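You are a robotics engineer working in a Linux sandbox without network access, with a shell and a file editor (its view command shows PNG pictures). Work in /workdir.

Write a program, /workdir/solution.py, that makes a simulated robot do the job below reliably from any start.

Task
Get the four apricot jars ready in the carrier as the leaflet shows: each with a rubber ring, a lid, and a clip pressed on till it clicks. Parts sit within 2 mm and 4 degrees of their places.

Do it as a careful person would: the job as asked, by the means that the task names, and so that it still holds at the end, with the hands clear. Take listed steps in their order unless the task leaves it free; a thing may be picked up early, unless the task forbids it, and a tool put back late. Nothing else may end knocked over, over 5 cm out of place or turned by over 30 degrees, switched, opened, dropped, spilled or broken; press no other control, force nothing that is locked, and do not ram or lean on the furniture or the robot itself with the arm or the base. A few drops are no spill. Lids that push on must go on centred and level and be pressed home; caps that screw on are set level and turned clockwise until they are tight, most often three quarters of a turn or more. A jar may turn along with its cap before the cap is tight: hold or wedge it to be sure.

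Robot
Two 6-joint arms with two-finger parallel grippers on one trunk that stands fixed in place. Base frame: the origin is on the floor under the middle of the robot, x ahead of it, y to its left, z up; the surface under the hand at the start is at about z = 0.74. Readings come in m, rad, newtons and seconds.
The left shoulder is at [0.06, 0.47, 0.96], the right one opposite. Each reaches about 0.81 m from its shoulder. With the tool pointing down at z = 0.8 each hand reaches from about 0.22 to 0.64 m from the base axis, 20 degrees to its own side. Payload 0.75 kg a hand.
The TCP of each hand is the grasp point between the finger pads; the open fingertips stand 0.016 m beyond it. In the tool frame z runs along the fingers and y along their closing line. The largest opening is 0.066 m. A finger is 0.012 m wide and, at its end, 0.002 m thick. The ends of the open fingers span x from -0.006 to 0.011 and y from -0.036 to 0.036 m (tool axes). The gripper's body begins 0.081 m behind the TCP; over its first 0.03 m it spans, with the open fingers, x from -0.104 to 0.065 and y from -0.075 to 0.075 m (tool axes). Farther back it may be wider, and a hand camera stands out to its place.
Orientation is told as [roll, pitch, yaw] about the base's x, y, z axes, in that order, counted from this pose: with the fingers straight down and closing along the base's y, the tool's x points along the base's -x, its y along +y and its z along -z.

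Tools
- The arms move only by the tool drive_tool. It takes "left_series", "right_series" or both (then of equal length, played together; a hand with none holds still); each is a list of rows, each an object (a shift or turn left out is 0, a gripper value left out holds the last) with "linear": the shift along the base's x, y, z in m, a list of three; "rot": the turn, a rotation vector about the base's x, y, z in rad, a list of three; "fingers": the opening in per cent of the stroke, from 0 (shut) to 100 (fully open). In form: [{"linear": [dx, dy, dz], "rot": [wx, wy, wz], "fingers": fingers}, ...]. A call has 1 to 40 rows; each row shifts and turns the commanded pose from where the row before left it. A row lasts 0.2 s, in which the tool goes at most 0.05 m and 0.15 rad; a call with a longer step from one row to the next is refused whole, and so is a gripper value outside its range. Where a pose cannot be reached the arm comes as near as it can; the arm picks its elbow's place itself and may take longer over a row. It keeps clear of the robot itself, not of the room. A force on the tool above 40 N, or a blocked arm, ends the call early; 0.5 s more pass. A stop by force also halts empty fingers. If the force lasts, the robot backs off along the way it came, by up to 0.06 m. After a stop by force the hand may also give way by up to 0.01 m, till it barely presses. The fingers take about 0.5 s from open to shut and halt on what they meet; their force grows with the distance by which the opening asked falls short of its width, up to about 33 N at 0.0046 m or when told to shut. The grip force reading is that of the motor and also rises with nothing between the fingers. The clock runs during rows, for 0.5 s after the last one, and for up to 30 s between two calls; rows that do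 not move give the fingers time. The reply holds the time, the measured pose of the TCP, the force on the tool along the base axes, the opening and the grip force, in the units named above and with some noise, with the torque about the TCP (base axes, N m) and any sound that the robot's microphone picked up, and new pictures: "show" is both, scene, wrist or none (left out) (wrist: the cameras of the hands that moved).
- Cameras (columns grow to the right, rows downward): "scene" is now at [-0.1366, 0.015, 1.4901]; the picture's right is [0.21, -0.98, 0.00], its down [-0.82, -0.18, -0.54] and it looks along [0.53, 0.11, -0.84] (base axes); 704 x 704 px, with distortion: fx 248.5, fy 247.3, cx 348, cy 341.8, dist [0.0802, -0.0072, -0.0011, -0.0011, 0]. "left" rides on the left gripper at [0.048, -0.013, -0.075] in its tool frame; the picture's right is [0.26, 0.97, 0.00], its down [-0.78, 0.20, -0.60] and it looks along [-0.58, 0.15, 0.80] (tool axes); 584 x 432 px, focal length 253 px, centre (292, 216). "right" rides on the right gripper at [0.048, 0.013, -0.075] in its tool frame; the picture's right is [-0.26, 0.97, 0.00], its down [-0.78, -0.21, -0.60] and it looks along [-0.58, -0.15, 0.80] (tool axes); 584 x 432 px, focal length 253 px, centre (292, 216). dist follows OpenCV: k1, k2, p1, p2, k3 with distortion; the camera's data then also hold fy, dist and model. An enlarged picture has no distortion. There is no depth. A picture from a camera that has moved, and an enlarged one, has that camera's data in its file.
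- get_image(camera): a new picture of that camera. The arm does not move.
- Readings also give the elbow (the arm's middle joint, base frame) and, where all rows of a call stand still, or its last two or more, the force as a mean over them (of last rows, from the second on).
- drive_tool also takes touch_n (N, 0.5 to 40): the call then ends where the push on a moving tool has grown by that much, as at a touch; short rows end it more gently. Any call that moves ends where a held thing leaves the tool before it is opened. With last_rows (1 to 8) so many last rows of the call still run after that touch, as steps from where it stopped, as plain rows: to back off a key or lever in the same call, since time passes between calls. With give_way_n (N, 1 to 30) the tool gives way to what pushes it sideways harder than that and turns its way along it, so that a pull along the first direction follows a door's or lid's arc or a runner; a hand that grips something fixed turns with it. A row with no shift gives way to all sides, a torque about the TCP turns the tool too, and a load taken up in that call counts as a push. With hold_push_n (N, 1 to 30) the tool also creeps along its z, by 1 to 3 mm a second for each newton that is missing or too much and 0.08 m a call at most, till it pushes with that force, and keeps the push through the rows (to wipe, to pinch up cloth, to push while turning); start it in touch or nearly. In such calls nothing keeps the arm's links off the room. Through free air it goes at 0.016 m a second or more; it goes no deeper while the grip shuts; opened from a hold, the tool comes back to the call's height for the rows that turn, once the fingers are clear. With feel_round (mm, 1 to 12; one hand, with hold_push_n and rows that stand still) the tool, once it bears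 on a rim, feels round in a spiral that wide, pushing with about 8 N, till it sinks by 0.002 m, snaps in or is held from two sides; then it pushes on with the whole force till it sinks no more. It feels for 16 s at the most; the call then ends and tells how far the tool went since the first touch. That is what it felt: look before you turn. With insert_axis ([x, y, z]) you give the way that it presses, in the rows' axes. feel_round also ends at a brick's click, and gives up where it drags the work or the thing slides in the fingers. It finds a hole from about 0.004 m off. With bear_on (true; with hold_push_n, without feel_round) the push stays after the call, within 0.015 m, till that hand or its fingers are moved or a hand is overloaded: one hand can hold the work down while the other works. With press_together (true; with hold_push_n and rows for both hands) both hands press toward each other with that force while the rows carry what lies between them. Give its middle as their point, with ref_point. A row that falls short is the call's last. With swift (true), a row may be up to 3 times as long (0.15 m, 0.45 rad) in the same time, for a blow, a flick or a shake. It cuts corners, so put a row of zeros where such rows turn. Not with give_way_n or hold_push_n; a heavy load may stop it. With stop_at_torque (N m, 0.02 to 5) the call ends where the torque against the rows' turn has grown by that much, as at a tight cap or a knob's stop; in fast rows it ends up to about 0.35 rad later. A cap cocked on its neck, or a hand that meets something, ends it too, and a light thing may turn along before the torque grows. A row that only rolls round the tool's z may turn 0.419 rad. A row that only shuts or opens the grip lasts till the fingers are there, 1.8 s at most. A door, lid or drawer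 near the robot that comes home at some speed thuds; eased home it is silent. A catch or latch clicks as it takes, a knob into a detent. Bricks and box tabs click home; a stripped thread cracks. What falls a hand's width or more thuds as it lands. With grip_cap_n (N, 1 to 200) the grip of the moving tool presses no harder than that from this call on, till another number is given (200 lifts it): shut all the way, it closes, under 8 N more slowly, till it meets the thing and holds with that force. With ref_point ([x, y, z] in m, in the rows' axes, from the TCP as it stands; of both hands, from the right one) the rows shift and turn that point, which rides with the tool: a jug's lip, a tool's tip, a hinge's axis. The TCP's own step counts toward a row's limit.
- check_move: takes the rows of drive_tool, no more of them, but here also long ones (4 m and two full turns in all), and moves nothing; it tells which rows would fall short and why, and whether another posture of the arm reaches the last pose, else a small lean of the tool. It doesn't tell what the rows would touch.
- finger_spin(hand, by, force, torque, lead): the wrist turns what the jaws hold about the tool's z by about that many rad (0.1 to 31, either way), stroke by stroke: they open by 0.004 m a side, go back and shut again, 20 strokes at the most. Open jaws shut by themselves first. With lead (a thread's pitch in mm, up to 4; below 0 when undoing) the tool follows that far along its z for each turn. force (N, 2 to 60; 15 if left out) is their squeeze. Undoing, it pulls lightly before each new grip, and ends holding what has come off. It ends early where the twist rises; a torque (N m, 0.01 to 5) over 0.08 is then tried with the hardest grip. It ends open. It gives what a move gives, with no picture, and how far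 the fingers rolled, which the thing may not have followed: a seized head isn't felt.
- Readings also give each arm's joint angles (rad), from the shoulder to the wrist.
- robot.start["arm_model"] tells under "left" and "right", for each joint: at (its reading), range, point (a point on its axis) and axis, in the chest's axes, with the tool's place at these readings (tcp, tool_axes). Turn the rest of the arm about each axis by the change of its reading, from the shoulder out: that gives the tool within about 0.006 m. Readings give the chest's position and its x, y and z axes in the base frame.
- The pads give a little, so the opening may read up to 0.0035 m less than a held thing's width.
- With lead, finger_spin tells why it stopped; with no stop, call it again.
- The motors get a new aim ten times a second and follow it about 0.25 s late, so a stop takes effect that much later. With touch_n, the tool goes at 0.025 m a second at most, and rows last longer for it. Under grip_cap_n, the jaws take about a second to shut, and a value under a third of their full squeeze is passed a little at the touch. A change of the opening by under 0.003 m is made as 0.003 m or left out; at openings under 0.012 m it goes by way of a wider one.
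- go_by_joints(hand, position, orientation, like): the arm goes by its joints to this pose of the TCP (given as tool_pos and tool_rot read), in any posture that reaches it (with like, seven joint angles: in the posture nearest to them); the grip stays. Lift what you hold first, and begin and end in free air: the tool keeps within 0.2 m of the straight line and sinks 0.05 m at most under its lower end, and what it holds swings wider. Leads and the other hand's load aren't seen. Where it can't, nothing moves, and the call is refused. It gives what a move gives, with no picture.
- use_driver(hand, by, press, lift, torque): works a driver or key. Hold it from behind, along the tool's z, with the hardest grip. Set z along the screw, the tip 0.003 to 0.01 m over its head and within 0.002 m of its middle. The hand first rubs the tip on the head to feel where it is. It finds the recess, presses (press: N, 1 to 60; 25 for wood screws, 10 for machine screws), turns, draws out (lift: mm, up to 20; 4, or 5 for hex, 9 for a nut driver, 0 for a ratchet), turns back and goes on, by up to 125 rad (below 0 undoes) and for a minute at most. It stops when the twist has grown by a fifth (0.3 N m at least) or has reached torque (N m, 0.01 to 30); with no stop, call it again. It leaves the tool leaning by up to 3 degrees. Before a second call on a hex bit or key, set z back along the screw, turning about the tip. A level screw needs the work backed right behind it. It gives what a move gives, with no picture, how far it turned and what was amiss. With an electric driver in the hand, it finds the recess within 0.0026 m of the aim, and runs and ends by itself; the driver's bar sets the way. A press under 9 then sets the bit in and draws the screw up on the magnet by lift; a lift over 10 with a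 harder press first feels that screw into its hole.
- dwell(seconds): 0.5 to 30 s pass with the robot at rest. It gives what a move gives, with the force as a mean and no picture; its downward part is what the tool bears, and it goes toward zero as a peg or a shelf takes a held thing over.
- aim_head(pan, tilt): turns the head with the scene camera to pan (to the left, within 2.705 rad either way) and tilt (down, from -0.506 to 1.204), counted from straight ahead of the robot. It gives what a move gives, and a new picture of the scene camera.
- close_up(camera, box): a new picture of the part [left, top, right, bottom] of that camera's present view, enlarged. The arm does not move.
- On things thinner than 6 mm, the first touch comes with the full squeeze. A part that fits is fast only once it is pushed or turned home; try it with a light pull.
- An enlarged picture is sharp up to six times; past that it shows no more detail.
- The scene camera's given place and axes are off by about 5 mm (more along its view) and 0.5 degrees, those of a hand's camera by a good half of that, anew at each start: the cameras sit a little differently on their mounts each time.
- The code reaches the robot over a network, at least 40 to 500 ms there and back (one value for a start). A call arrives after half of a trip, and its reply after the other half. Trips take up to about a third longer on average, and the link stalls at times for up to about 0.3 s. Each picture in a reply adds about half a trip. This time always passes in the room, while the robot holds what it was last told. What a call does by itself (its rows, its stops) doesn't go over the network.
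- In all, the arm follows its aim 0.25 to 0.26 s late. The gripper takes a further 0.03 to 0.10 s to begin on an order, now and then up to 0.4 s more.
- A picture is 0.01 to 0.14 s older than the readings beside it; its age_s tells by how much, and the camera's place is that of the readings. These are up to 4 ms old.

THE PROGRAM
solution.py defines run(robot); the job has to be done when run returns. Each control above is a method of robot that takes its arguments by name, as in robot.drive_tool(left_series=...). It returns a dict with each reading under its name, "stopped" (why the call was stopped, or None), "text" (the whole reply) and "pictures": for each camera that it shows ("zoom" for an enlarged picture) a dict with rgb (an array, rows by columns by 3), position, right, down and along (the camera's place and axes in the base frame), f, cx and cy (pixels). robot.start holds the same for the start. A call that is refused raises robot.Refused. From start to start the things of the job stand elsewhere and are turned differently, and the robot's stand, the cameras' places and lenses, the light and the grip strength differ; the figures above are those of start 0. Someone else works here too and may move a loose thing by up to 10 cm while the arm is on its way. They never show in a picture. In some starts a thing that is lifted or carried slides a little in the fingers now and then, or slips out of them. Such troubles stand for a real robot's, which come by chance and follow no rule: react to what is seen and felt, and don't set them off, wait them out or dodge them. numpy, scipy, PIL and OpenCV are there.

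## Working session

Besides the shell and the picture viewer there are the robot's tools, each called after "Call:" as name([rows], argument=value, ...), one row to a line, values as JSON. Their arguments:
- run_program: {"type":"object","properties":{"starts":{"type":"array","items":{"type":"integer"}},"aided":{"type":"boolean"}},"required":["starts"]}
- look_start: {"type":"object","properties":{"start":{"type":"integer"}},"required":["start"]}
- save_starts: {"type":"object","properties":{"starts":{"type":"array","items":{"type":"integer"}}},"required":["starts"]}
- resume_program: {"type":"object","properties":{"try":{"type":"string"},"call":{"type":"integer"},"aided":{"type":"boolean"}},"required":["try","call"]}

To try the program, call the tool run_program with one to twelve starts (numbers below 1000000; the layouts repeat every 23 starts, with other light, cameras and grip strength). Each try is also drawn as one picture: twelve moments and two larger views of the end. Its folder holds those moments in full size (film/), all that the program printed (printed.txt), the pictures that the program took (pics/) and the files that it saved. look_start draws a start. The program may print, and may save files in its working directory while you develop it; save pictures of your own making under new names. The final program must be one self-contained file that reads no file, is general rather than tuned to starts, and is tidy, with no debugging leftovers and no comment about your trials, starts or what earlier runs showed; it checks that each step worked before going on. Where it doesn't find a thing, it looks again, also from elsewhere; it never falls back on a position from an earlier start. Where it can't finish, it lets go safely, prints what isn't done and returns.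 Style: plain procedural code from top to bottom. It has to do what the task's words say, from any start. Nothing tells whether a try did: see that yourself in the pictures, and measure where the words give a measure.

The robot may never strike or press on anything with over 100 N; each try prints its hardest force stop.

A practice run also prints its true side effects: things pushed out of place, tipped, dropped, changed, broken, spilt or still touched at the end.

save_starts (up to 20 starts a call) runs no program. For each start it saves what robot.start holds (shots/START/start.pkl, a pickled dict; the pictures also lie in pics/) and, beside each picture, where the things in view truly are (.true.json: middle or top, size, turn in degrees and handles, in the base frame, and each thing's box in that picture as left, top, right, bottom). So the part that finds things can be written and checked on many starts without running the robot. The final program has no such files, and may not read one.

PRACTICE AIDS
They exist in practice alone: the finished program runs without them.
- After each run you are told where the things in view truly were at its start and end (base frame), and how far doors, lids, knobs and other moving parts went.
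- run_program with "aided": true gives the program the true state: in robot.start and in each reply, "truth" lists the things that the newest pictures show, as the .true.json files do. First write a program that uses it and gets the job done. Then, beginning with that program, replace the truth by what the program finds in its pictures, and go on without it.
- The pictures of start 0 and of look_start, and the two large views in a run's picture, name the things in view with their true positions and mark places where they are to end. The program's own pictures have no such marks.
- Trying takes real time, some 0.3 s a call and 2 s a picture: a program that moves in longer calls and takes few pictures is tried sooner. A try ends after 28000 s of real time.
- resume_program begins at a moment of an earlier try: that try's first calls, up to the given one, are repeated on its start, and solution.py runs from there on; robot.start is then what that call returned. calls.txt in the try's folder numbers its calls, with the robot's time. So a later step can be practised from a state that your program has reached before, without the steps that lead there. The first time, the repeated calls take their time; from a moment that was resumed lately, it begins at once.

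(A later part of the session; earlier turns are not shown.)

```bash
cd /workdir && cat src/d_pictures.py src/e_shapes.py
```

```text
# ---------------------------------------------------------------- pictures and outlines
#
# An outline is an array with a row for each edge point: place (0:3), direction of the edge (3:6), a
# direction across it (6:9), the mix of colours that grows that way (9: its number in MIXES, negative
# where it falls) and whether the point can be seen (10). A shape gives the outline for an eye's place.

ANY, LIGHTER, WARMER, REDDER, COOLER = range(5)
MIXES = np.array([[0, 0, 0], [1 / 3, 1 / 3, 1 / 3], [0.5, 0, -0.5], [0.5, -0.5, 0], [0, 0.5, 0.5]], np.float32)
DIRECTIONS = 16
UNSEEN_SCORE = 70
CLUTTER = 0.6


def stated_pose(picture):
    pose = shift(*picture["position"])
    pose[:3, :3] = Rotation.from_matrix(np.transpose([picture[k] for k in ("right", "down", "along")])).as_matrix()
    return pose


def new_view(picture, pose):
    rgb = np.asarray(picture["rgb"], np.float32)
    return {"pose": pose, "f": picture["f"], "centre": np.array([picture["cx"], picture["cy"]]),
            "dist": picture.get("dist"), "image": cv2.GaussianBlur(rgb, (0, 0), 0.7), "maps": {},
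            "size": np.array(rgb.shape[1::-1]), "hidden": np.zeros(rgb.shape[:2], np.uint8)}


def project(view, points):
    local = (points - view["pose"][:3, 3]) @ view["pose"][:3, :3]
    flat = local[..., :2] / np.maximum(local[..., 2:], 1e-3)
    if view["dist"] is not None:
        r2 = (flat ** 2).sum(-1, keepdims=True)
        flat = flat * (1 + view["dist"][0] * r2 + view["dist"][1] * r2 ** 2)
    return view["f"] * flat + view["centre"]


def point_at(view, pixel, height):
    """The point at a height that a pixel shows."""
    ray = view["pose"][:3, :3] @ np.r_[(pixel - view["centre"]) / view["f"], 1]
    return view["pose"][:3, 3] + ray * (height - view["pose"][2, 3]) / min(ray[2], -0.05)


def pixels_per_metre(view, point):
    return view["f"] / max(0.02, (point - view["pose"][:3, 3]) @ view["pose"][:3, 2])


def sample(image, pixels, smooth=cv2.INTER_LINEAR):
    """The image at a two-dimensional array of pixel places."""
    return cv2.remap(image, (pixels - 0.5).astype(np.float32), None, smooth, borderMode=cv2.BORDER_REPLICATE)


def hiding(view, bodies, margin=0.001):
    """The view with what some convex bodies cover marked as hidden."""
    hidden = view["hidden"].copy()
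    for points in bodies:
        hull = cv2.convexHull(np.clip(project(view, points), -9000, 9000).astype(np.int32))
        cv2.fillConvexPoly(hidden, hull, 1)
        cv2.polylines(hidden, [hull], True, 1, 1 + int(2 * margin * pixels_per_metre(view, points.mean(0))))
    return dict(view, hidden=hidden)


def cropped(view, point, radius):
    """The part of a wide view that shows what lies within a distance of a point."""
    half = int(1.3 * radius * pixels_per_metre(view, point)) + 10
    if 4 * half > view["size"].max():
        return view
    middle = np.clip(project(view, point), 0, view["size"]).astype(int)
    low, high = np.maximum(middle - half, 0), np.minimum(middle + half, view["size"])
    part = np.s_[low[1]:high[1], low[0]:high[0]]
    return dict(view, image=view["image"][part], hidden=view["hidden"][part], centre=view["centre"] - low,
                size=high - low, maps={})


def edge_rows(points, along, across, mix, seen=True):
    rows = np.empty((len(points), 11))
    rows[:, :3], rows[:, 3:6], rows[:, 6:9], rows[:, 9], rows[:, 10] = points, along, across, mix, seen
    return rows


def line_edge(start, end, across, mix, step, seen=True):
    start, end = np.array(start), np.array(end)
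    count = max(2, round(np.linalg.norm(end - start) / step))
    points = start + (np.arange(count)[:, None] + 0.5) / count * (end - start)
    return edge_rows(points, unit(end - start), across, mix, seen)


def spokes(count):
    angle = np.arange(count) * 2 * np.pi / count
    return np.c_[np.cos(angle), np.sin(angle), np.zeros(count)]


def circle_edge(radius, height, mix, seen=True):
    """A circle about the z axis; the mix grows outward."""
    out = spokes(40)
    return edge_rows(radius * out + np.multiply.outer(height, Z), out[:, [1, 0, 2]] * [-1, 1, 0], out, mix, seen)


def facing(eye, radius):
    """Which points of such a circle lie on the eye's side of its cylinder."""
    return spokes(40) @ eye > radius


def flank_edges(eye, radius, low, high, mix):
    """The two straight sides of a cylinder about the z axis; the mix grows outward."""
    toward, spread = np.arctan2(eye[1], eye[0]), np.arccos(radius / max(radius, np.hypot(*eye[:2])))
    outs = [np.array([np.cos(angle), np.sin(angle), 0]) for angle in (toward - spread, toward + spread)]
    return [line_edge(radius * out + low * Z, radius * out + high * Z, out, mix, 0.003, spread > 0) for out in outs]


def box_edges(centre, half, eye, mix):
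    """The silhouette of a box; the mix grows outward."""
    edges, axes = [], np.eye(3)
    for k, a, b in zip(*grid(range(3), (-1, 1), (-1, 1))):
        i, j = (k + 1) % 3, (k + 2) % 3
        middle = centre + a * half[i] * axes[i] + b * half[j] * axes[j]
        reach = (half[k] - 0.002) * axes[k]
        if ((eye - middle)[i] * a > 0) != ((eye - middle)[j] * b > 0):
            edges.append(line_edge(middle - reach, middle + reach, a * axes[i] + b * axes[j], mix, 0.005))
    return edges


def outline_in(view, shape, pose, most=10000):
    """A shape's outline in its own frame, as the view sees it at a pose."""
    outline = shape((inv(pose) @ view["pose"])[:3, 3])
    outline = outline[outline[:, 10] > 0]
    return outline[np.linspace(0, len(outline) - 1, min(most, len(outline))).astype(int)]


def trace(view, outline, pose):
    """Pixel places of an outline at a pose, and the pixel directions in which its mixes grow."""
    local = inv(view["pose"]) @ pose
    points = carry(local, outline[:, :3])
    flat = points[..., :2] / np.maximum(points[..., 2:], 1e-3)
    along, across = [way[..., :2] - flat * way[..., 2:]
                     for k in (3, 6) for way in [outline[:, k:k + 3] @ np.swapaxes(local[..., :3, :3], -1, -2)]]
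    sense = (along[..., 0] * across[..., 1] > along[..., 1] * across[..., 0]) == (outline[:, 9] >= 0)
    return view["f"] * flat + view["centre"], np.arctan2(along[..., 1], along[..., 0]) + np.pi * (sense - 0.5)


def match_edges(view, outline, pose, reach):
    """For each outline point that the view shows, the best picture edge within reach (pixels) across it.

    Gives the rows that have one, their pixel normals, how far the edges lie along these, and how many rows show.
    """
    at, angle = trace(view, outline, pose)
    pixel = np.clip(at, 0, view["size"] - 1).astype(int)
    index = np.flatnonzero(((at > 3) & (at < view["size"] - 3)).all(1) & (view["hidden"][pixel[:, 1], pixel[:, 0]] == 0))
    normal, offsets = np.c_[np.cos(angle), np.sin(angle)][index], np.arange(-reach - 1, reach + 1.01, 0.5)
    if not len(index):
        return index, normal, np.zeros(0), 0
    line = at[index, None] + offsets[:, None] * normal[:, None]
    side = 1.2 * normal[:, None, ::-1] * [-1, 1]
    profile = sum(sample(view["image"], line + k * side, cv2.INTER_CUBIC) for k in (-1, 0, 1)) / 3
    slope = (profile[:, 2:] - profile[:, :-2]) / (profile.mean(1, keepdims=True) + 10)
    mix = np.abs(outline[index, 9:10]).astype(int)
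    strength = np.where(mix == ANY, 0.8 * np.sqrt((slope ** 2).mean(2)), (slope * MIXES[mix]).sum(2))
    before, middle, after = strength[:, :-2], strength[:, 1:-1], strength[:, 2:]
    peak = (middle >= before) & (middle > after) & (middle > 0.02)
    score = np.sqrt(np.abs(middle)) * peak * np.exp(-0.5 * (offsets[2:-2] / reach) ** 2)
    best = np.arange(len(index)), score.argmax(1)
    fine = 0.25 * (before - after)[best] / np.minimum((before - 2 * middle + after)[best], -1e-9)
    good = score[best] > 0
    return index[good], normal[good], (offsets[2:-2][best[1]] + fine)[good], len(index)


def fit_pose(views, shape, pose, spread, reaches, prior=None):
    """Fits a shape's pose to the edges in the views.

    `spread` is how far the pose may be from `prior` (shift and turn, along the outer axes). Gives the
    pose, its information matrix, and the share and the number of edge points that lie on an edge.
    """
    prior = pose if prior is None else prior
    hold = np.diag(1 / np.square(spread))
    for reach in reaches:
        misses, slopes, shown = [], [], 0
        for view in views:
            outline = outline_in(view, shape, pose)
            index, normal, offset, count = match_edges(view, outline, pose, reach)
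            points, shown = carry(pose, outline[index, :3]), shown + count
            moves = project(view, points + 1e-5 * np.eye(3)[:, None]) - project(view, points)
            pull = (moves * normal).sum(2).T / 1e-5
            misses.append(-offset)
            slopes.append(np.c_[pull, np.cross(points - pose[:3, 3], pull)])
        miss, slope, step = np.concatenate(misses), np.vstack(slopes), np.zeros(6)
        for width in np.maximum(0.7, 0.7 * reach * 0.8 ** np.arange(6)):
            weight = 2 / (1 + ((miss + slope @ step) / width) ** 2) ** 2
            information = slope.T @ (weight[:, None] * slope)
            step = -np.linalg.solve(information + hold, slope.T @ (weight * miss) + hold @ gap(prior, pose))
        pose = nudged(pose, step)
    hits = int((np.abs(miss + slope @ step) < 0.9).sum())
    return pose, information, hits / max(shown, 1), hits


def edge_maps(view, mixes, cell):
    """How clear an edge lies near each cell of pixels (0 to 255), for each mix and direction."""
    key = (cell, *mixes)
    if key not in view["maps"]:
        soft = cv2.GaussianBlur(np.log(view["image"] + 10), (0, 0), 0.6)
        maps = []
        for mix in mixes:
            size = angle = 0
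            for plane in (cv2.split(soft) if mix == ANY else [soft @ (MIXES[mix] * 1.5)]):
                slope, way = cv2.cartToPolar(*[cv2.Sobel(plane, cv2.CV_32F, *d, scale=1 / 8) for d in ((1, 0), (0, 1))])
                size, angle = np.maximum(size, slope), np.where(slope > size, way, angle)
            strength = np.clip((size - 0.01) * (255 / 0.04), 0, 255).astype(np.uint8)
            period = DIRECTIONS // 2 if mix == ANY else DIRECTIONS
            sector = (angle * (DIRECTIONS / 2 / np.pi)).astype(np.uint8) % period
            near = [cv2.dilate(strength * (sector == k), np.ones((cell * 2 - 1,) * 2, np.uint8))
                    [cell // 2::cell, cell // 2::cell].copy() for k in range(period)]
            clutter = CLUTTER * np.mean(near, 0) * (mix == ANY)
            maps += [cv2.subtract(np.maximum(near[k % period], near[(k - 1) % period]), clutter.astype(np.uint8))
                     for k in range(DIRECTIONS)]
        view["maps"][key] = np.array(maps)
    return view["maps"][key]


def mixes_of(outline):
    return np.unique(np.abs(outline[:, 9])).astype(int)


def map_places(view, outline, poses, mixes, cell):
    """Where an outline's points fall in the edge maps: layer, row and column."""
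    at, angle = trace(view, outline, poses)
    column, row = np.moveaxis(np.floor(at / cell).astype(int), -1, 0)
    sector = np.rint(angle * (DIRECTIONS / 2 / np.pi)).astype(int) % DIRECTIONS
    return DIRECTIONS * np.searchsorted(mixes, np.abs(outline[:, 9])) + sector, row, column


def score_poses(view, outline, poses, cell):
    """How well an outline lies on the picture's edges (0 to 1) at each of many poses."""
    mixes, scores = mixes_of(outline), []
    maps, hidden = edge_maps(view, mixes, cell), view["hidden"][cell // 2::cell, cell // 2::cell]
    for part in np.array_split(poses, 1 + len(poses) * len(outline) // 30000):
        layer, row, column = map_places(view, outline, part, mixes, cell)
        inside = row.clip(0, maps.shape[1] - 1), column.clip(0, maps.shape[2] - 1)
        seen = (inside[0] == row) & (inside[1] == column) & (hidden[inside] == 0)
        scores.append(np.where(seen, maps[layer, *inside], UNSEEN_SCORE).mean(1) / 255)
    return np.concatenate(scores)


def search_pose(view, shape, pose, pivot, spread, cells, count=500, most=70):
    """The pose nearby that suits the picture best, by ever finer clouds of trial poses that turn about a pivot."""
    outline, chance = outline_in(view, shape, pose, most), np.random.default_rng(0)
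    best = np.zeros((1, 6))
    for cell in cells:
        steps = best[chance.integers(len(best), size=count)] + chance.normal(size=(count, 6)) * spread * cell / cells[0]
        steps[:len(best)] = best
        poses = shift(*(pivot + steps[:, :3]).T)
        poses[:, :3, :3] = Rotation.from_rotvec(steps[:, 3:]).as_matrix()
        poses = poses @ shift(*-pivot) @ pose
        order = np.argsort(-score_poses(view, outline, poses, cell), kind="stable")
        best = steps[order[:12]]
    return poses[order[0]]


def zoom_box(view, points):
    """The part of a view, of the view's own shape, that just holds some points."""
    pixels = project(view, points)
    half = view["size"] / 2 * np.clip((np.ptp(pixels, axis=0) / view["size"]).max(), 1 / 6, 1)
    middle = np.clip((pixels.min(0) + pixels.max(0)) / 2, half, view["size"] - half)
    return np.clip(np.r_[middle - half, middle + half], 0, np.tile(view["size"], 2)).tolist()


def around(point, radius):
    return point + radius * np.vstack([np.eye(3), -np.eye(3)])


def scene_view(s, points):
    """An enlarged picture from the scene camera that holds some points."""
    picture = command(s, "close_up", camera="scene", box=zoom_box(s["scene"], points))["pictures"]["zoom"]
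    return new_view(picture, s["scene"]["pose"])


def stitched_view(s, points):
    """A row of enlarged pictures from the scene camera that holds some points, joined into one view."""
    pixels = np.clip(project(s["scene"], points), 1, s["scene"]["size"] - 1)
    (left, top), (width, side) = pixels.min(0), np.ptp(pixels, axis=0)
    pictures = [command(s, "close_up", camera="scene", box=[float(v) for v in (x, top, x + side, top + side)])["pictures"]["zoom"]
                for x in np.linspace(left, left + width - side, int(width / (0.97 * side)) + 1)]
    f = pictures[0]["f"]
    firsts, lasts = [np.array([(k * np.array(p["rgb"].shape[1::-1]) - [p["cx"], p["cy"]]) * f / p["f"] for p in pictures])
                     for k in (0, 1)]
    low, high = np.array([firsts[0, 0], firsts[:, 1].max()]) + 2, np.array([lasts[-1, 0], lasts[:, 1].min()]) - 2
    canvas = np.zeros((*(high - low)[::-1].astype(int), 3), np.uint8)
    for picture, first in zip(pictures, firsts):
        scale = f / picture["f"]
        cv2.warpAffine(np.asarray(picture["rgb"], np.uint8), np.c_[scale * np.eye(2), first - low + (scale - 1) / 2],
                       canvas.shape[1::-1], canvas, cv2.INTER_CUBIC, cv2.BORDER_TRANSPARENT)
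    return new_view({"rgb": canvas, "f": f, "cx": -low[0], "cy": -low[1]}, s["scene"]["pose"])


def hand_view(s, arm, points=None):
    """A picture from a hand's camera, enlarged to hold some points if they are given."""
    hand = arm["hand"]
    if points is None:
        picture = command(s, "get_image", camera=hand)["pictures"][hand]
    else:
        box = zoom_box(dict(arm["lens"], pose=tool_now(arm) @ mount(arm)), points)
        picture = command(s, "close_up", camera=hand, box=box)["pictures"]["zoom"]
    arm["q"] = solve_joints(hand, stated_pose(picture) @ inv(arm["mount"]))
    view = dict(new_view(picture, tool_now(arm) @ mount(arm)), q=arm["q"], tool=tool_now(arm))
    return hiding(view, [carry(view["tool"], finger) for finger in finger_corners(arm["opening"])])

# ---------------------------------------------------------------- the shapes of things
#
# Each thing has a shape, for finding it in pictures, and a body: points all over it, for keeping clear of it.

CELL = 0.0015


def box_body(centre, half, step=CELL):
    """Points on the top of a box."""
    return centre + np.stack(grid(*[np.linspace(-h, h, int(2 * h / step) + 2) for h in half[:2]], [half[2]]), 1)


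def round_body(profile):
    """Points on the surface that a profile of radii and heights sweeps out about the z axis."""
    rows = [np.linspace(a, b, int(np.hypot(*np.subtract(a, b)) / CELL) + 2) for a, b in zip(profile, profile[1:])]
    return np.vstack([radius * spokes(int(7 * radius / CELL) + 1) + height * Z for radius, height in np.vstack(rows)])


# The board's frame has its origin on the mat, under the middle of the carrier.
TABLE = -0.0092
MAT_NEAR, MAT_FAR, MAT_SIDE, MAT_BORDER = -0.1068, 0.1363, 0.3717, 0.007
CARRIER_HALF, POCKET_FLOOR = 0.108, 0.008
POCKETS = [np.array([x, y, POCKET_FLOOR]) for x in (0.045, -0.045) for y in (-0.045, 0.045)]
POCKET_NAMES = ("far right", "far left", "near right", "near left")
POCKET_INNER, POCKET_OUTER, POCKET_DEPTH = 0.0321, 0.0351, 0.0215
BLOCK_HALF = np.array([0.0083, 0.0193, 0.0114])
BLOCKS = [np.array([x, y, BLOCK_HALF[2]]) for x, y in ((-0.085, 0.16), (-0.085, 0.235), (-0.085, 0.31), (-0.06, -0.165))]
RAIL_HALF = np.array([0.0295, 0.0038, 0.0046])
RAILS = [np.array([x, y + side, RAIL_HALF[2]])
         for x in (0.033, 0.105) for y in (-0.165, -0.24) for side in (-0.016, 0.016)]


def carrier_shape(eye):
    rim = np.vstack([circle_edge(POCKET_INNER, POCKET_DEPTH, LIGHTER), circle_edge(POCKET_OUTER, POCKET_DEPTH, -LIGHTER)])
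    return np.vstack([rim + np.r_[pocket, np.zeros(8)] for pocket in POCKETS])


def board_shape(eye):
    corners = [(MAT_NEAR, -MAT_SIDE, 0), (MAT_NEAR, MAT_SIDE, 0), (MAT_FAR, MAT_SIDE, 0), (MAT_FAR, -MAT_SIDE, 0)]
    edges = [line_edge(a, b, out, WARMER, 0.007)
             for a, b, out in zip(corners, corners[1:] + corners[:1], (-X, Y, X, -Y))]
    edges.append(carrier_shape(eye))
    for centres, half in ((BLOCKS, BLOCK_HALF), (RAILS, RAIL_HALF)):
        for centre in centres:
            edges += box_edges(centre, half, eye, COOLER)
    return np.vstack(edges)


def carrier_body():
    wall = round_body([(POCKET_INNER + CELL, POCKET_DEPTH), (POCKET_OUTER, POCKET_DEPTH)])
    plate = box_body(0, [CARRIER_HALF, CARRIER_HALF, POCKET_FLOOR])
    return np.vstack([plate[np.linalg.norm(plate[:, :2], 4, axis=1) < CARRIER_HALF], *[wall + pocket for pocket in POCKETS]])


def board_body():
    mat_half = [(MAT_FAR - MAT_NEAR) / 2 + MAT_BORDER, MAT_SIDE + MAT_BORDER, 0]
    return np.vstack([box_body((MAT_NEAR + MAT_FAR) / 2 * X, mat_half),
                      *[box_body(block, BLOCK_HALF) for block in BLOCKS], *[box_body(rail, RAIL_HALF) for rail in RAILS]])


# The leaflet's frame has its origin in the middle of its lower edge, with z along the card.
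LEAFLET_HALF_WIDTH, LEAFLET_HEIGHT, LEAFLET_LEAN = 0.211, 0.302, 30 * DEG
LEAFLET_CORNERS = np.array([[0, y * LEAFLET_HALF_WIDTH, z * LEAFLET_HEIGHT] for y, z in ((1, 0), (-1, 0), (-1, 1), (1, 1))])


def leaflet_shape(eye):
    return np.vstack([line_edge(LEAFLET_CORNERS[k - 1], LEAFLET_CORNERS[k], out, mix, 0.012)
                      for k, (out, mix) in enumerate(((Y, WARMER), (-Z, ANY), (-Y, WARMER), (Z, WARMER)))])


def leaflet_body():
    return box_body(LEAFLET_HEIGHT / 2 * X, [LEAFLET_HEIGHT / 2, LEAFLET_HALF_WIDTH, 0])[:, ::-1]


# A jar's and a lid's frames lie in the middle of their feet, a ring's in its centre. A clip's frame
# lies in the valley of its back, with x along its length.
JAR_RADIUS, JAR_HEIGHT, FRUIT_RADIUS, FRUIT_BOTTOM, FRUIT_TOP = 0.029, 0.098, 0.027, 0.0042, 0.072
FLANGE_RADIUS, FLANGE_TOP, LIP_RADIUS, MOUTH_RADIUS = 0.0274, 0.088, 0.021, 0.0188
RING_INNER, RING_OUTER, RING_HALF = 0.0225, 0.0275, 0.0016
LID_RADIUS, LID_FOLD, LID_BRIM, LID_HEIGHT = 0.025, 0.0261, 0.0275, 0.0106
CLIP_HALF_WIDTH, CLIP_HALF_THICKNESS = 0.0061, 0.0004
CLIP_SIDE = np.array([[6.1, 0, 0], [11, 0, 8.4], [22.1, 0, 7.9], [30, 0, 2], [30, 0, -20.3], [26.8, 0, -21.8]]) / 1000
CLIP_LINE = np.vstack([CLIP_SIDE[::-1] * [-1, 1, 1], CLIP_SIDE])
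CLIP_FACETS = np.array([[end + side * CLIP_HALF_WIDTH * Y for end in ends for side in (-1, 1)]
                        for ends in zip(CLIP_LINE, CLIP_LINE[1:])])


def jar_shape(eye):
    above, below, near = eye[2] > JAR_HEIGHT, eye[2] < 0, facing(eye, JAR_RADIUS)
    return np.vstack([*flank_edges(eye, FRUIT_RADIUS, 0.008, 0.066, -WARMER), *flank_edges(eye, JAR_RADIUS, 0.008, 0.068, ANY),
                      circle_edge(FRUIT_RADIUS, FRUIT_BOTTOM, -WARMER, near != below),
                      circle_edge(FRUIT_RADIUS, FRUIT_BOTTOM, LIGHTER, near & below),
                      circle_edge(FRUIT_RADIUS, FRUIT_TOP, -WARMER, near != (eye[2] > FRUIT_TOP)),
                      circle_edge(FLANGE_RADIUS, FLANGE_TOP, ANY, near | above),
                      circle_edge(LIP_RADIUS, JAR_HEIGHT, ANY, near | above), circle_edge(MOUTH_RADIUS, JAR_HEIGHT, ANY, above)])


def potted_jar_shape(eye):
    outline = jar_shape(eye)
    return outline[outline[:, 2] > POCKET_DEPTH + 0.008]


def ring_shape(eye):
    top = RING_HALF * np.sign(eye[2])
    return np.vstack([circle_edge(RING_OUTER, np.where(facing(eye, RING_OUTER), -top, top), -REDDER),
                      circle_edge(RING_INNER, np.where(facing(eye, RING_INNER), top, -top), REDDER)])


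def lid_shape(eye):
    above, near = eye[2] > LID_HEIGHT / 2, facing(eye, LID_RADIUS)
    return np.vstack([circle_edge(LID_RADIUS, LID_HEIGHT, ANY, near | above), circle_edge(LID_FOLD, 0.0014, ANY, near & above),
                      circle_edge(LID_BRIM, 0.0, ANY, near | ~above)])


def clip_edges():
    """The edges of the clip's strip: both corners of both its rims, and the folds across it."""
    outs = np.cross(Y, unit(np.diff(CLIP_LINE, axis=0)))
    rims = [line_edge(start + offset, end + offset, out, ANY, 0.004)
            for side in (-1, 1) for face in (-1, 1) for start, end, out in zip(CLIP_LINE, CLIP_LINE[1:], outs)
            for offset in [side * CLIP_HALF_WIDTH * Y + face * CLIP_HALF_THICKNESS * out]]
    folds = [line_edge(point - CLIP_HALF_WIDTH * Y, point + CLIP_HALF_WIDTH * Y, X + Z, ANY, 0.004) for point in CLIP_LINE]
    return np.vstack(rims + folds)


CLIP_EDGES = clip_edges()


def clip_shape(eye):
    """The strip's edges, but for those whose line of sight passes through the strip."""
    points, rays = CLIP_EDGES[:, None, :3], eye - CLIP_EDGES[:, None, :3]
    starts, spans = CLIP_LINE[:-1] - points, np.diff(CLIP_LINE, axis=0)
    crossing, on_ray, on_span = [a[..., 2] * b[..., 0] - a[..., 0] * b[..., 2] + 1e-12
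                                 for a, b in ((rays, spans), (starts, spans), (starts, rays))]
    through = ((on_ray / crossing > 1e-4) & (np.abs(on_span / crossing - 0.5) < 0.5)
               & (np.abs(points[..., 1] + on_ray / crossing * rays[..., 1]) < CLIP_HALF_WIDTH))
    return np.c_[CLIP_EDGES[:, :10], ~through.any(1)]


def clip_body():
    line = np.vstack([np.linspace(a, b, int(np.linalg.norm(b - a) / CELL) + 2) for a, b in zip(CLIP_LINE, CLIP_LINE[1:])])
    return np.vstack([line + y * Y for y in np.linspace(-CLIP_HALF_WIDTH, CLIP_HALF_WIDTH, 9)])


def turns(count, whole=2 * np.pi):
    return spin(2, np.arange(count) * whole / count)


ON_SIDE, UPSIDE_DOWN = spin(0, np.pi / 2), spin(0, np.pi)

# For each kind of part: its shape, body and centre, the ways in which it may lie about, or lean after a
# fall, its weight in newtons, the height of its seat over the pocket's floor and the parts that centre it.
KINDS = {
    "jar": {"shape": jar_shape, "least merit": 0.53, "centre": 0.049 * Z, "size": 0.06,
            "body": round_body([(0, 0), (JAR_RADIUS, 0), (JAR_RADIUS, 0.074), (FLANGE_RADIUS, FLANGE_TOP),
                                (LIP_RADIUS, FLANGE_TOP), (LIP_RADIUS, JAR_HEIGHT), (0, JAR_HEIGHT)]),
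            "lies": [turns(1), turns(40) @ ON_SIDE], "leans": (15, 70, 110, 180),
            "weight": 2.8, "seat": 0.0, "bases": []},
    "ring": {"shape": ring_shape, "least merit": 0.58, "centre": 0 * Z, "size": 0.033,
             "body": round_body([(RING_INNER, RING_HALF), (RING_OUTER, RING_HALF), (RING_OUTER, -RING_HALF),
                                 (RING_INNER, -RING_HALF)]),
             "lies": [turns(1), turns(8) @ spin(0, 12 * DEG), turns(12) @ spin(0, 25 * DEG)], "leans": (40, 55, 68, 80),
             "weight": 0.0, "seat": FLANGE_TOP + RING_HALF, "bases": ["jar"]},
    "lid": {"shape": lid_shape, "least merit": 0.66, "centre": 0.005 * Z, "size": 0.033,
            "body": round_body([(0, 0), (LID_BRIM, 0), (LID_RADIUS, LID_HEIGHT), (0, LID_HEIGHT)]),
            "lies": [turns(1), turns(8) @ spin(0, 11 * DEG), turns(12) @ spin(0, 20 * DEG), turns(1) @ UPSIDE_DOWN],
            "leans": (40, 58, 75, 100, 120, 140, 160),
            "weight": 0.0, "seat": FLANGE_TOP + 0.004, "bases": ["jar"]},
    "clip": {"shape": clip_shape, "least merit": 0.55, "centre": -0.007 * Z, "size": 0.037, "body": clip_body(),
             "lies": [*[turns(36) @ spin(0, lean * DEG) for lean in (90, 72, 112)],
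                      turns(18, np.pi), turns(18, np.pi) @ UPSIDE_DOWN], "leans": (25, 50, 135, 158),
             "weight": 0.0, "seat": 0.1035, "bases": ["jar", "lid"]},
}

# Sections of a finger in the tool's frame: z, the span in x, and the span in y counted from the pad.
FINGER = np.array([[15.5, -1.5, 9, 0, 2], [0, -6, 11, 0.5, 6], [-20, -13, 12.5, 3, 15], [-40, -22, 16, 5, 24],
                   [-55, -27, 28, 6, 27], [-75, -20, 20, 7, 27]]) / 1000


def finger_corners(opening):
    return [np.array([[x, side * (opening / 2 + y), z] for z, *spans in FINGER for x in spans[:2] for y in spans[2:]])
            for side in (-1, 1)]


def prism(corners, half_width):
    """Points on the sides of a prism along y, from its corners in x and z (all in millimetres)."""
    rim = np.vstack([np.linspace(a, b, int(np.hypot(*np.subtract(a, b)) / 14) + 1, endpoint=False)
                     for a, b in zip(corners, corners[1:] + corners[:1])])
    return np.array([[x, y, z] for x, z in rim for y in np.linspace(-half_width, half_width, half_width // 8 + 1)]) / 1000


# The gripper's rail, its motor with the wrist, its bracket and its camera, each with some room to spare.
GRIPPER = np.vstack([prism([(-25, -70), (23, -70), (23, -106), (-25, -106)], 79),
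                     prism([(-40, -83), (33, -83), (37, -130), (48, -200), (0, -250), (-48, -200), (-40, -130)], 36),
                     prism([(-40, -104), (-61, -104), (-97, -84), (-115, -115), (-68, -137)], 30),
                     prism([(35, -61), (65, -61), (69, -93), (35, -97)], 30)])


def hand_body(opening):
    heights = np.r_[0.0155:-0.01:-0.004, -0.016:-0.075:-0.009]
    spans = np.transpose([np.interp(-heights, -FINGER[:, 0], FINGER[:, k]) for k in range(1, 5)])
    return np.vstack([[[x, side * (opening / 2 + y), z] for z, span in zip(heights, spans) for side in (-1, 1)
                       for x in np.linspace(*span[:2], 4) for y in span[2:]], GRIPPER])
```

```bash
cd /workdir && cat src/f_scene.py
```

```text
# ---------------------------------------------------------------- the relief: how high things stand over the table

RELIEF_CORNER, RELIEF_SIZE = np.array([0.1, -0.8]), np.array([600, 1070])
PLATFORM_EDGE = np.array([0.19, 0, 0.92])
MARGINS = (0.0015, 0.0045, 0.012, 0.027)
NEAR, WIDE = 2, 3


def cells_of(points):
    cells = ((points[..., :2] - RELIEF_CORNER) / CELL).astype(np.int32).clip(0, RELIEF_SIZE - 1)
    return cells[..., 0], cells[..., 1]


def heaped(heights, bodies):
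    for points in bodies:
        np.maximum.at(heights, cells_of(points), points[:, 2].astype(np.float32))
    return heights


def body_of(thing):
    return carry(thing["pose"], KINDS[thing["kind"]]["body"])


def centre_of(thing):
    return carry(thing["pose"], KINDS[thing["kind"]]["centre"])[0]


def relief_of(s, without=None, floor=0.0):
    """The heights of all but one thing, widened by each of the margins."""
    heights = heaped(np.maximum(s["ground"], floor), [body_of(thing) for thing in s["things"] if thing is not without])
    discs = [cv2.getStructuringElement(cv2.MORPH_ELLIPSE, (2 * round(margin / CELL) + 1,) * 2) for margin in MARGINS]
    return np.stack([cv2.dilate(heights, disc) for disc in discs], -1)


def clearance(relief, poses, points):
    """How far a body stays above the relief at each pose, for each of the margins."""
    parts = np.array_split(poses, 1 + len(poses) * len(points) // 100000)
    return np.vstack([(world[..., 2:] - relief[cells_of(world)]).min(1) for world in (carry(part, points) for part in parts)])


def rested(s, thing, eye):
    """The thing's pose, slid along the line of sight until it rests on the ground."""
    way = unit(centre_of(thing) - eye)
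    poses = shift(*np.outer(way, np.arange(-0.04, 0.0401, 0.001))) @ thing["pose"]
    free = clearance(s["ground"][..., None], poses, KINDS[thing["kind"]]["body"][::5])[:, 0] > -0.001
    return poses[np.flatnonzero(free)[-1]] if free.any() and not free[-1] else thing["pose"]


# ---------------------------------------------------------------- finding the board and what stands around it

TABLE_GUESS = 0.74
SURVEYED = np.array([[x, y, z] for x, z in ((-0.29, 0), (0.30, 0.06)) for y in (-0.52, 0.60)])


def plan_view(view, height):
    """A view laid flat at a height: the logarithms of red, green and blue, and the place of each relief cell."""
    places = np.stack(grid(*[low + (np.arange(0, size, 2) + 1) * CELL for low, size in zip(RELIEF_CORNER, RELIEF_SIZE)],
                           [height]), -1).reshape(*RELIEF_SIZE // 2, 3)
    return *cv2.split(np.log(sample(view["image"], project(view, places)) + 5)), places


def turn_head(s, point):
    way = point - s["scene"]["pose"][:3, 3]
    picture = command(s, "aim_head", pan=float(np.arctan2(way[1], way[0])),
                      tilt=float(np.arctan2(-way[2], np.hypot(*way[:2]))))["pictures"]["scene"]
    s["scene"] = new_view(picture, stated_pose(picture))


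def carrier_guess(s):
    """The middle of the dark green patch of the carrier's size that lies within the arms' reach."""
    red, green, blue, places = plan_view(s["scene"], TABLE_GUESS + 0.02)
    greenness = cv2.blur(np.clip(green - 0.75 * red - 0.25 * blue, 0, 0.4), (60, 60))
    greenness *= (np.abs(places[..., :2] - [0.52, 0]) < [0.28, 0.5]).all(-1)
    return places[np.unravel_index(greenness.argmax(), greenness.shape)] * [1, 1, 0] + (TABLE_GUESS - TABLE) * Z


def search_level(view, shape, pose, steps, cell):
    """The best of a grid of level shifts and turns of a pose."""
    x, y, yaw = grid(*[np.arange(-count, count + 1) * step for step, count in steps])
    poses = shift(*(pose[:3, 3] + np.c_[x, y, 0 * x]).T) @ spin(2, yaw) @ shift(*-pose[:3, 3]) @ pose
    return poses[score_poses(view, outline_in(view, shape, pose, 200), poses, cell).argmax()]


def find_board(s):
    """Finds the board, and corrects the scene camera so that the board lies level in it."""
    for aim in ([0.55, 0, TABLE_GUESS], [0.55, 0.25, TABLE_GUESS], [0.55, -0.25, TABLE_GUESS]):
        turn_head(s, np.array(aim))
        board = shift(*carrier_guess(s))
        wide = scene_view(s, around(board[:3, 3], 0.44))
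        board = search_level(wide, board_shape, board, [(0.007, 7), (0.007, 7), (2 * DEG, 8)], 4)
        board = search_level(wide, board_shape, board, [(0.002, 5), (0.002, 5), (0.5 * DEG, 5)], 2)
        spread = [0.01] * 3 + [0.02] * 3
        board = fit_pose([wide], board_shape, board, spread, (5, 4, 3, 2))[0]
        board, _, share, _ = fit_pose([stitched_view(s, carry(board, SURVEYED))], board_shape, board, spread, (4, 3, 2, 1.5, 1.5))
        if share > 0.4:
            s["board"] = s["carrier"] = shift(*board[:3, 3]) @ spin(2, np.arctan2(board[1, 0], board[0, 0]))
            s["scene"]["pose"] = wide["pose"] = s["board"] @ inv(board) @ s["scene"]["pose"]
            s["leaflet"], s["cloth"] = find_leaflet(s, wide), find_cloth(s)
            s["last seen"] = s["board"][:3, 3]
            return lay_ground(s)
    raise Mishap("the carrier is not found")


def find_leaflet(s, view):
    """The leaflet that leans behind the board."""
    pose = s["board"] @ shift(MAT_FAR + 0.04, 0, TABLE) @ spin(1, LEAFLET_LEAN)
    pose = search_level(view, leaflet_shape, pose, [(0.006, 6), (0.006, 25), (2 * DEG, 3)], 3)
    return fit_pose([view], leaflet_shape, pose, [0.01, 0.01, 0.0005, 0.002, 0.02, 0.05], (4, 3, 2, 1.5))[0]


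def find_cloth(s):
    """Points on a heap over each large red patch on the table."""
    table = s["board"][2, 3] + TABLE
    red, green, blue, places = plan_view(s["scene"], table)
    patch = ((red - green) - (green - blue) > 0.35).astype(np.uint8)
    patch = cv2.morphologyEx(cv2.morphologyEx(patch, cv2.MORPH_OPEN, np.ones((7, 7))), cv2.MORPH_CLOSE, np.ones((5, 5)))
    places[..., 2] += np.minimum(0.008 + 2.5 * CELL * cv2.distanceTransform(patch, cv2.DIST_L2, 3), 0.08)
    return places[patch > 0]


def lay_ground(s):
    table = np.full(RELIEF_SIZE, s["board"][2, 3] + TABLE, np.float32)
    table[:cells_of(PLATFORM_EDGE)[0]] = PLATFORM_EDGE[2]
    s["ground"] = heaped(table, [carry(s["board"], board_body()), carry(s["carrier"], carrier_body()),
                                 carry(s["leaflet"], leaflet_body()), s["cloth"]])


# ---------------------------------------------------------------- finding the parts

LEAST_ACROSS = 0.33


def sweep(view, kind, height, region, cell, fallen=False):
    """Slides a kind of part, in all the ways it may lie, over a region of a view; gives the likely poses.

    A part that has fallen may also lean on something, or lie on top of it.
    """
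    model, found = KINDS[kind], []
    ways = [(lies, height) for lies in model["lies"]]
    if fallen:
        ways += [(lies, height + over) for lies in model["lies"] for over in (0.015, 0.03)]
        ways += [(turns(24) @ spin(0, lean * DEG), height + 0.004) for lean in model["leans"]]
    mixes, side = mixes_of(model["shape"](Z)), max(8, round(0.09 * view["f"] / cell))
    pad = side + round(0.07 * pixels_per_metre(view, region.mean(0)) / cell)
    maps = np.where(view["hidden"][cell // 2::cell, cell // 2::cell], UNSEEN_SCORE, edge_maps(view, mixes, cell))
    busy = maps.max(0) > 1.5 * UNSEEN_SCORE
    maps = np.pad(maps, ((0, 0), (pad, pad), (pad, pad)), constant_values=UNSEEN_SCORE)
    windows = np.lib.stride_tricks.sliding_window_view(maps, (side, side), (1, 2))
    corners = np.clip(project(view, region), 0, view["size"]) / cell
    tiles = zip(*grid(*[range(int(low), int(high), side) for low, high in zip(corners.min(0), corners.max(0))]))
    tiles = [np.array([x, y]) for x, y in tiles
             if busy[max(0, y - side // 4):y + side * 5 // 4, max(0, x - side // 4):x + side * 5 // 4].sum() > 0.7 * side]
    for lies, floor in ways:
        lies = lies @ shift(*-model["centre"])
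        lift = floor - carry(lies[0], model["body"])[:, 2].min()
        for tile in tiles:
            scores = []
            for pose in shift(*point_at(view, (tile + side // 2 + 0.5) * cell, lift)) @ lies:
                layer, *places = map_places(view, outline_in(view, model["shape"], pose, 60), pose, mixes, cell)
                row, column = [np.clip(at + pad - side // 2, 0, size - 1) for at, size in zip(places, windows.shape[1:])]
                scores.append(windows[layer, row, column].sum(0, np.float32) / (255 * len(layer)))
            best, which = np.max(scores, 0), np.argmax(scores, 0)
            found += [(best[row, column], shift(*point_at(view, (tile + [column, row] + 0.5) * cell, lift)) @ lies[which[row, column]])
                      for row, column in np.argwhere((best >= cv2.dilate(best, np.ones((7, 7)))) & (best > 0.36))]
    found.sort(key=lambda item: -item[0])
    return [pose for _, pose in found[:2000] if coarse_merits(view, kind, pose, cell)[1] > LEAST_ACROSS]


def merit(view, kind, pose):
    """How clearly a view shows a part at a pose (0 to 1)."""
    view = cropped(view, carry(pose, KINDS[kind]["centre"])[0], KINDS[kind]["size"])
    outline = outline_in(view, KINDS[kind]["shape"], pose)
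    _, _, offsets, shown = match_edges(view, outline, pose, 1.5)
    share = ((np.abs(offsets) < 0.9).sum() + UNSEEN_SCORE / 255 * (len(outline) - shown)) / len(outline)
    return (share + score_poses(view, outline, pose[None], 1)[0]) / 2


def coarse_merits(view, kind, pose, cell):
    """How well a part's edges lie on the picture's: all of them, and those that run across the most.

    The second number tells a part from a straight line, such as a rail or the board's border.
    """
    outline = outline_in(view, KINDS[kind]["shape"], pose, 90)
    doubled = np.exp(2j * trace(view, outline, pose)[1])
    across = outline[(doubled / unit(doubled.sum(keepdims=True))).real < 0.2]
    return [score_poses(view, edges, pose[None], cell)[0] if 8 * len(edges) > len(outline) else 0 for edges in (outline, across)]


def refined(view, kind, pose, slack=1.0, turn=0.08):
    """The pose nearby that suits the view best. A round part keeps its turn about its own axis."""
    model = KINDS[kind]
    pivot = carry(pose, model["centre"])[0]
    view = cropped(view, pivot, model["size"] + 0.01 * slack)
    cell = max(2, round(0.0015 * slack * pixels_per_metre(view, pivot)))
    spread = slack * np.array([0.002] * 3 + [turn] * 3)
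    found = search_pose(view, model["shape"], pose, pivot, spread, sorted({cell, (cell + 1) // 2, 2, 1})[::-1])
    found = fit_pose([view], model["shape"], found, 2 * spread, (2, 1.5, 1.5))[0]
    back = inv(found) @ pose
    return found if kind == "clip" else found @ spin(2, np.arctan2(back[1, 0] - back[0, 1], back[0, 0] + back[1, 1]))


def new_thing(kind, pose, fallen):
    return {"kind": kind, "pose": pose, "fallen": fallen, "pocket": None, "clicked": False,
            "failed": np.zeros((len(HANDS), len(GRIPS[kind]), len(SPINS[kind])))}


def overlap(thing, other):
    way = centre_of(thing) - centre_of(other)
    return np.hypot(*way[:2]) < (0.02 if thing["kind"] == "clip" else 0.045) and abs(way[2]) < 0.04


def buried(heights, thing):
    """Whether much of a thing would lie inside what stands that high."""
    points = body_of(thing)
    return (points[:, 2] < heights[cells_of(points)] - 0.03).mean() > 0.3


def surveyed(s, point):
    place = carry(inv(s["board"]), point)[0, :2]
    return (place > SURVEYED[0, :2]).all() and (place < SURVEYED[-1, :2] - [0, 0.035]).all()


def of_kind(s, kind):
    return [thing for thing in s["things"] if thing["kind"] == kind]


def discover(s, view, kind, region, cell, fallen=False):
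    """Adds the missing parts of a kind that a view shows, the clearest first."""
    jars = heaped(np.zeros(RELIEF_SIZE, np.float32), [body_of(jar) for jar in of_kind(s, "jar")])
    guesses = [pose for pose in sweep(view, kind, s["board"][2, 3], region, cell, fallen) if surveyed(s, pose[:3, 3])][:600]
    tried = []
    while len(of_kind(s, kind)) < len(POCKETS):
        rest = hiding(view, [body_of(thing)[::9] for thing in of_kind(s, kind)])
        guesses.sort(key=lambda pose: -coarse_merits(rest, kind, pose, cell)[0])
        tried += [new_thing(kind, refined(view, kind, pose), fallen) for pose in guesses[:16]]
        taken = of_kind(s, kind) + [mirage for mirage in s["mirages"] if mirage["kind"] == kind]
        guesses = guesses[16:]
        tried = [thing for thing in tried if not (buried(jars, thing) or any(overlap(thing, other) for other in taken))
                 and coarse_merits(view, kind, thing["pose"], 1)[1] > LEAST_ACROSS]
        merits = [merit(screened(s, view, thing), kind, thing["pose"]) for thing in tried]
        if max(merits, default=0) < KINDS[kind]["least merit"]:
            break
        thing = tried.pop(np.argmax(merits))
        thing["pose"] = rested(s, thing, view["pose"][:3, 3])
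        s["things"].append(thing)
        note("found", kind, where(s, thing), round(max(merits), 2), quiet=not s["tries"])


def stands_before(jar, subject, eye):
    """Whether an eye is on a jar's side of the plane that parts it from a subject, which is not the jar's own ring, lid or clip."""
    point, eye = carry(inv(jar["pose"]), np.array([centre_of(subject), eye]))
    outward = point - np.clip(point[2], 0, JAR_HEIGHT) * Z
    return np.hypot(*(centre_of(jar) - centre_of(subject))[:2]) > 0.02 and (eye - point) @ outward < 0


def screened(s, view, subject=None):
    """The view with the jars that stand before a subject (or before the board) marked as hidden."""
    eye, axis = view["pose"][:3, 3], view["pose"][:3, 2]
    return hiding(view, [body_of(jar)[::9] for jar in of_kind(s, "jar")
                         if (centre_of(jar) - eye) @ axis > 0.06 and (subject is None or stands_before(jar, subject, eye))])


def followed(view, shape, pose, turn):
    """The pose of a flat thing that may have been pushed aside; the old one if the view does not show it."""
    found, _, share, _ = fit_pose([view], shape, pose, [0.01, 0.01, 1e-5, 1e-5, 1e-5, turn], (3, 2, 1.5))
    if share > 0.42:
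        return found
    found = search_level(view, shape, pose, [(0.004, 27), (0.004, 27), (2 * DEG, 6)], 4)
    found, _, share, hits = fit_pose([view], shape, found, [0.01, 0.01, 1e-5, 1e-5, 1e-5, 0.03], (8, 6, 4, 3, 2, 1.5))
    note("SEARCHED", shape.__name__, share, hits, mm(gap(pose, found)))
    return found if share > 0.55 and hits > 30 else pose


def follow_board(s, view):
    """Takes it into account if the board, or the carrier on it, has been pushed aside."""
    board = followed(view, board_shape, s["board"], 0.03)
    board = board if apart(s["board"], board, 0.1) > 0.0008 else s["board"]
    carrier = followed(view, carrier_shape, board @ inv(s["board"]) @ s["carrier"], 1e-5)
    note("board moved", mm(gap(s["board"], board)), "carrier", mm(gap(s["carrier"], carrier)), quiet=apart(s["carrier"], carrier) < 0.0005)
    for thing in s["things"]:
        step = board @ inv(s["board"]) if thing["pocket"] is None else carrier @ inv(s["carrier"])
        thing["pose"] = step @ thing["pose"]
    s["board"], s["carrier"] = board, carrier
    lay_ground(s)


def stack_on(s, pocket):
    """The parts that sit in a pocket, from the jar up."""
    return [thing for kind in KINDS for thing in of_kind(s, kind) if thing["pocket"] == pocket]


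def seated(s, kind, pocket):
    return next((thing for thing in stack_on(s, pocket) if thing["kind"] == kind), None)


def seat_pose(s, kind, pocket):
    """Where a part is to sit: a jar in the middle of its pocket, any other part in the middle of what bears it."""
    pose = s["carrier"] @ shift(*POCKETS[pocket] + KINDS[kind]["seat"] * Z) @ spin(2, np.pi / 2)
    if kind != "jar":
        pose[:2, 3] = np.mean([seated(s, base, pocket)["pose"][:2, 3] for base in KINDS[kind]["bases"]], 0)
    return pose


def over_pocket(s, thing, pocket):
    return np.hypot(*(centre_of(thing) - seat_pose(s, "jar", pocket)[:3, 3])[:2]) < 0.04


def open_stacks(s):
    """The pockets that hold a jar, and on which no loose part lies."""
    return [pocket for pocket in range(len(POCKETS)) if stack_on(s, pocket)
            and not any(thing["pocket"] is None and over_pocket(s, thing, pocket) for thing in s["things"])]


def shift_stack(s, pocket, step):
    for thing in stack_on(s, pocket):
        thing["pose"] = shift(*step[:2]) @ thing["pose"]


def fit_seated(view, kind, pose):
    """Fits a part that sits level at a known height; gives what fit_pose gives."""
    shape = potted_jar_shape if kind == "jar" else KINDS[kind]["shape"]
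    spread = np.array([0.0015, 0.0015, 5e-5, 1e-4, 1e-4, 0.04 if kind == "clip" else 1e-4])
    cell = max(2, round(0.001 * pixels_per_metre(view, pose[:3, 3])))
    found = search_pose(view, shape, pose, pose[:3, 3], spread, (cell, (cell + 1) // 2, 1))
    return fit_pose([view], shape, found, 2 * spread, (2, 1.5, 1.5), pose)


def review_stack(s, view, pocket):
    """Checks the top part in a pocket and measures it, unless it is a lid, whose gleam misleads from afar.

    The jar shows under a ring, and a clip that has clicked is centred on it.
    """
    jar, top = stack_on(s, pocket)[0], stack_on(s, pocket)[-1]
    view = cropped(screened(s, view, jar), centre_of(jar), 0.08)
    pose = fit_seated(view, top["kind"], seat_pose(s, top["kind"], pocket))[0]
    top["merit"] = merit(view, top["kind"], pose)
    if top["merit"] > top["least merit"] and top["kind"] != "lid":
        if top["kind"] == "ring":
            jar["pose"] = fit_seated(view, "jar", seat_pose(s, "jar", pocket))[0]
        if top["clicked"]:
            shift_stack(s, pocket, pose[:3, 3] - jar["pose"][:3, 3])
        top["pose"] = pose
    note("SEAT", pocket, "%.2f" % top["merit"], seat_note(s, top, pocket), quiet=top["merit"] > top["least merit"] and not fresh(top))


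def free_spots(s, view):
    """Places on the table before the board where the view shows nothing, those between the arms first."""
    edges = edge_maps(view, [ANY], 2).max(0)
    spots = [np.array([s["board"][0, 3] - x, y, s["board"][2, 3] + TABLE]) for x in (0.18, 0.215) for y in np.arange(-0.28, 0.29, 0.07)]
    patch = np.multiply.outer(np.arange(0, 0.051, 0.002), spokes(100)).reshape(-1, 3)
    return sorted([spot for spot in spots if (sample(edges, project(view, spot + patch)[None] / 2) > 100).mean() < 0.005],
                  key=lambda spot: abs(spot[1]))


def survey(s):
    """Brings the list of things up to date with the scene camera."""
    view = stitched_view(s, carry(s["board"], SURVEYED))
    stacks = [body_of(thing)[::9] for thing in s["things"] if thing["pocket"] is not None]
    follow_board(s, hiding(screened(s, view), stacks))
    for pocket in open_stacks(s):
        review_stack(s, view, pocket)
    s["spots"] = free_spots(s, view)
    carrier = [0.066 * spokes(16) + pocket for pocket in POCKETS] + [0.037 * spokes(16) + pocket + POCKET_DEPTH * Z for pocket in POCKETS]
    view = hiding(view, [carry(s["leaflet"], LEAFLET_CORNERS), carry(s["carrier"], np.vstack(carrier))], 0.004)
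    view = hiding(view, [s["cloth"] * [1, 1, 0] + (s["board"][2, 3] + TABLE) * Z] * (len(s["cloth"]) > 0), 0.008)
    view = hiding(view, stacks)
    for kind, model in KINDS.items():
        for thing in of_kind(s, kind):
            pose = fit_pose([view], model["shape"], thing["pose"], [0.002] * 3 + [0.05] * 3, (4, 3, 2, 1.5))[0]
            open_view = screened(s, view, thing)
            covered = sample(open_view["hidden"], project(view, body_of(thing)[None, ::9]), cv2.INTER_NEAREST).mean()
            if thing["pocket"] is None and covered < 0.5 and merit(open_view, kind, pose) < model["least merit"]:
                note("gone", kind, where(s, thing), merit(open_view, kind, pose))
                forget(s, thing)
        if len(of_kind(s, kind)) < len(POCKETS):
            discover(s, view, kind, carry(s["board"], SURVEYED), 2)
        view = hiding(view, [body_of(thing)[::9] for thing in of_kind(s, kind)])


def forget(s, thing):
    s["things"] = [other for other in s["things"] if other is not thing]
```

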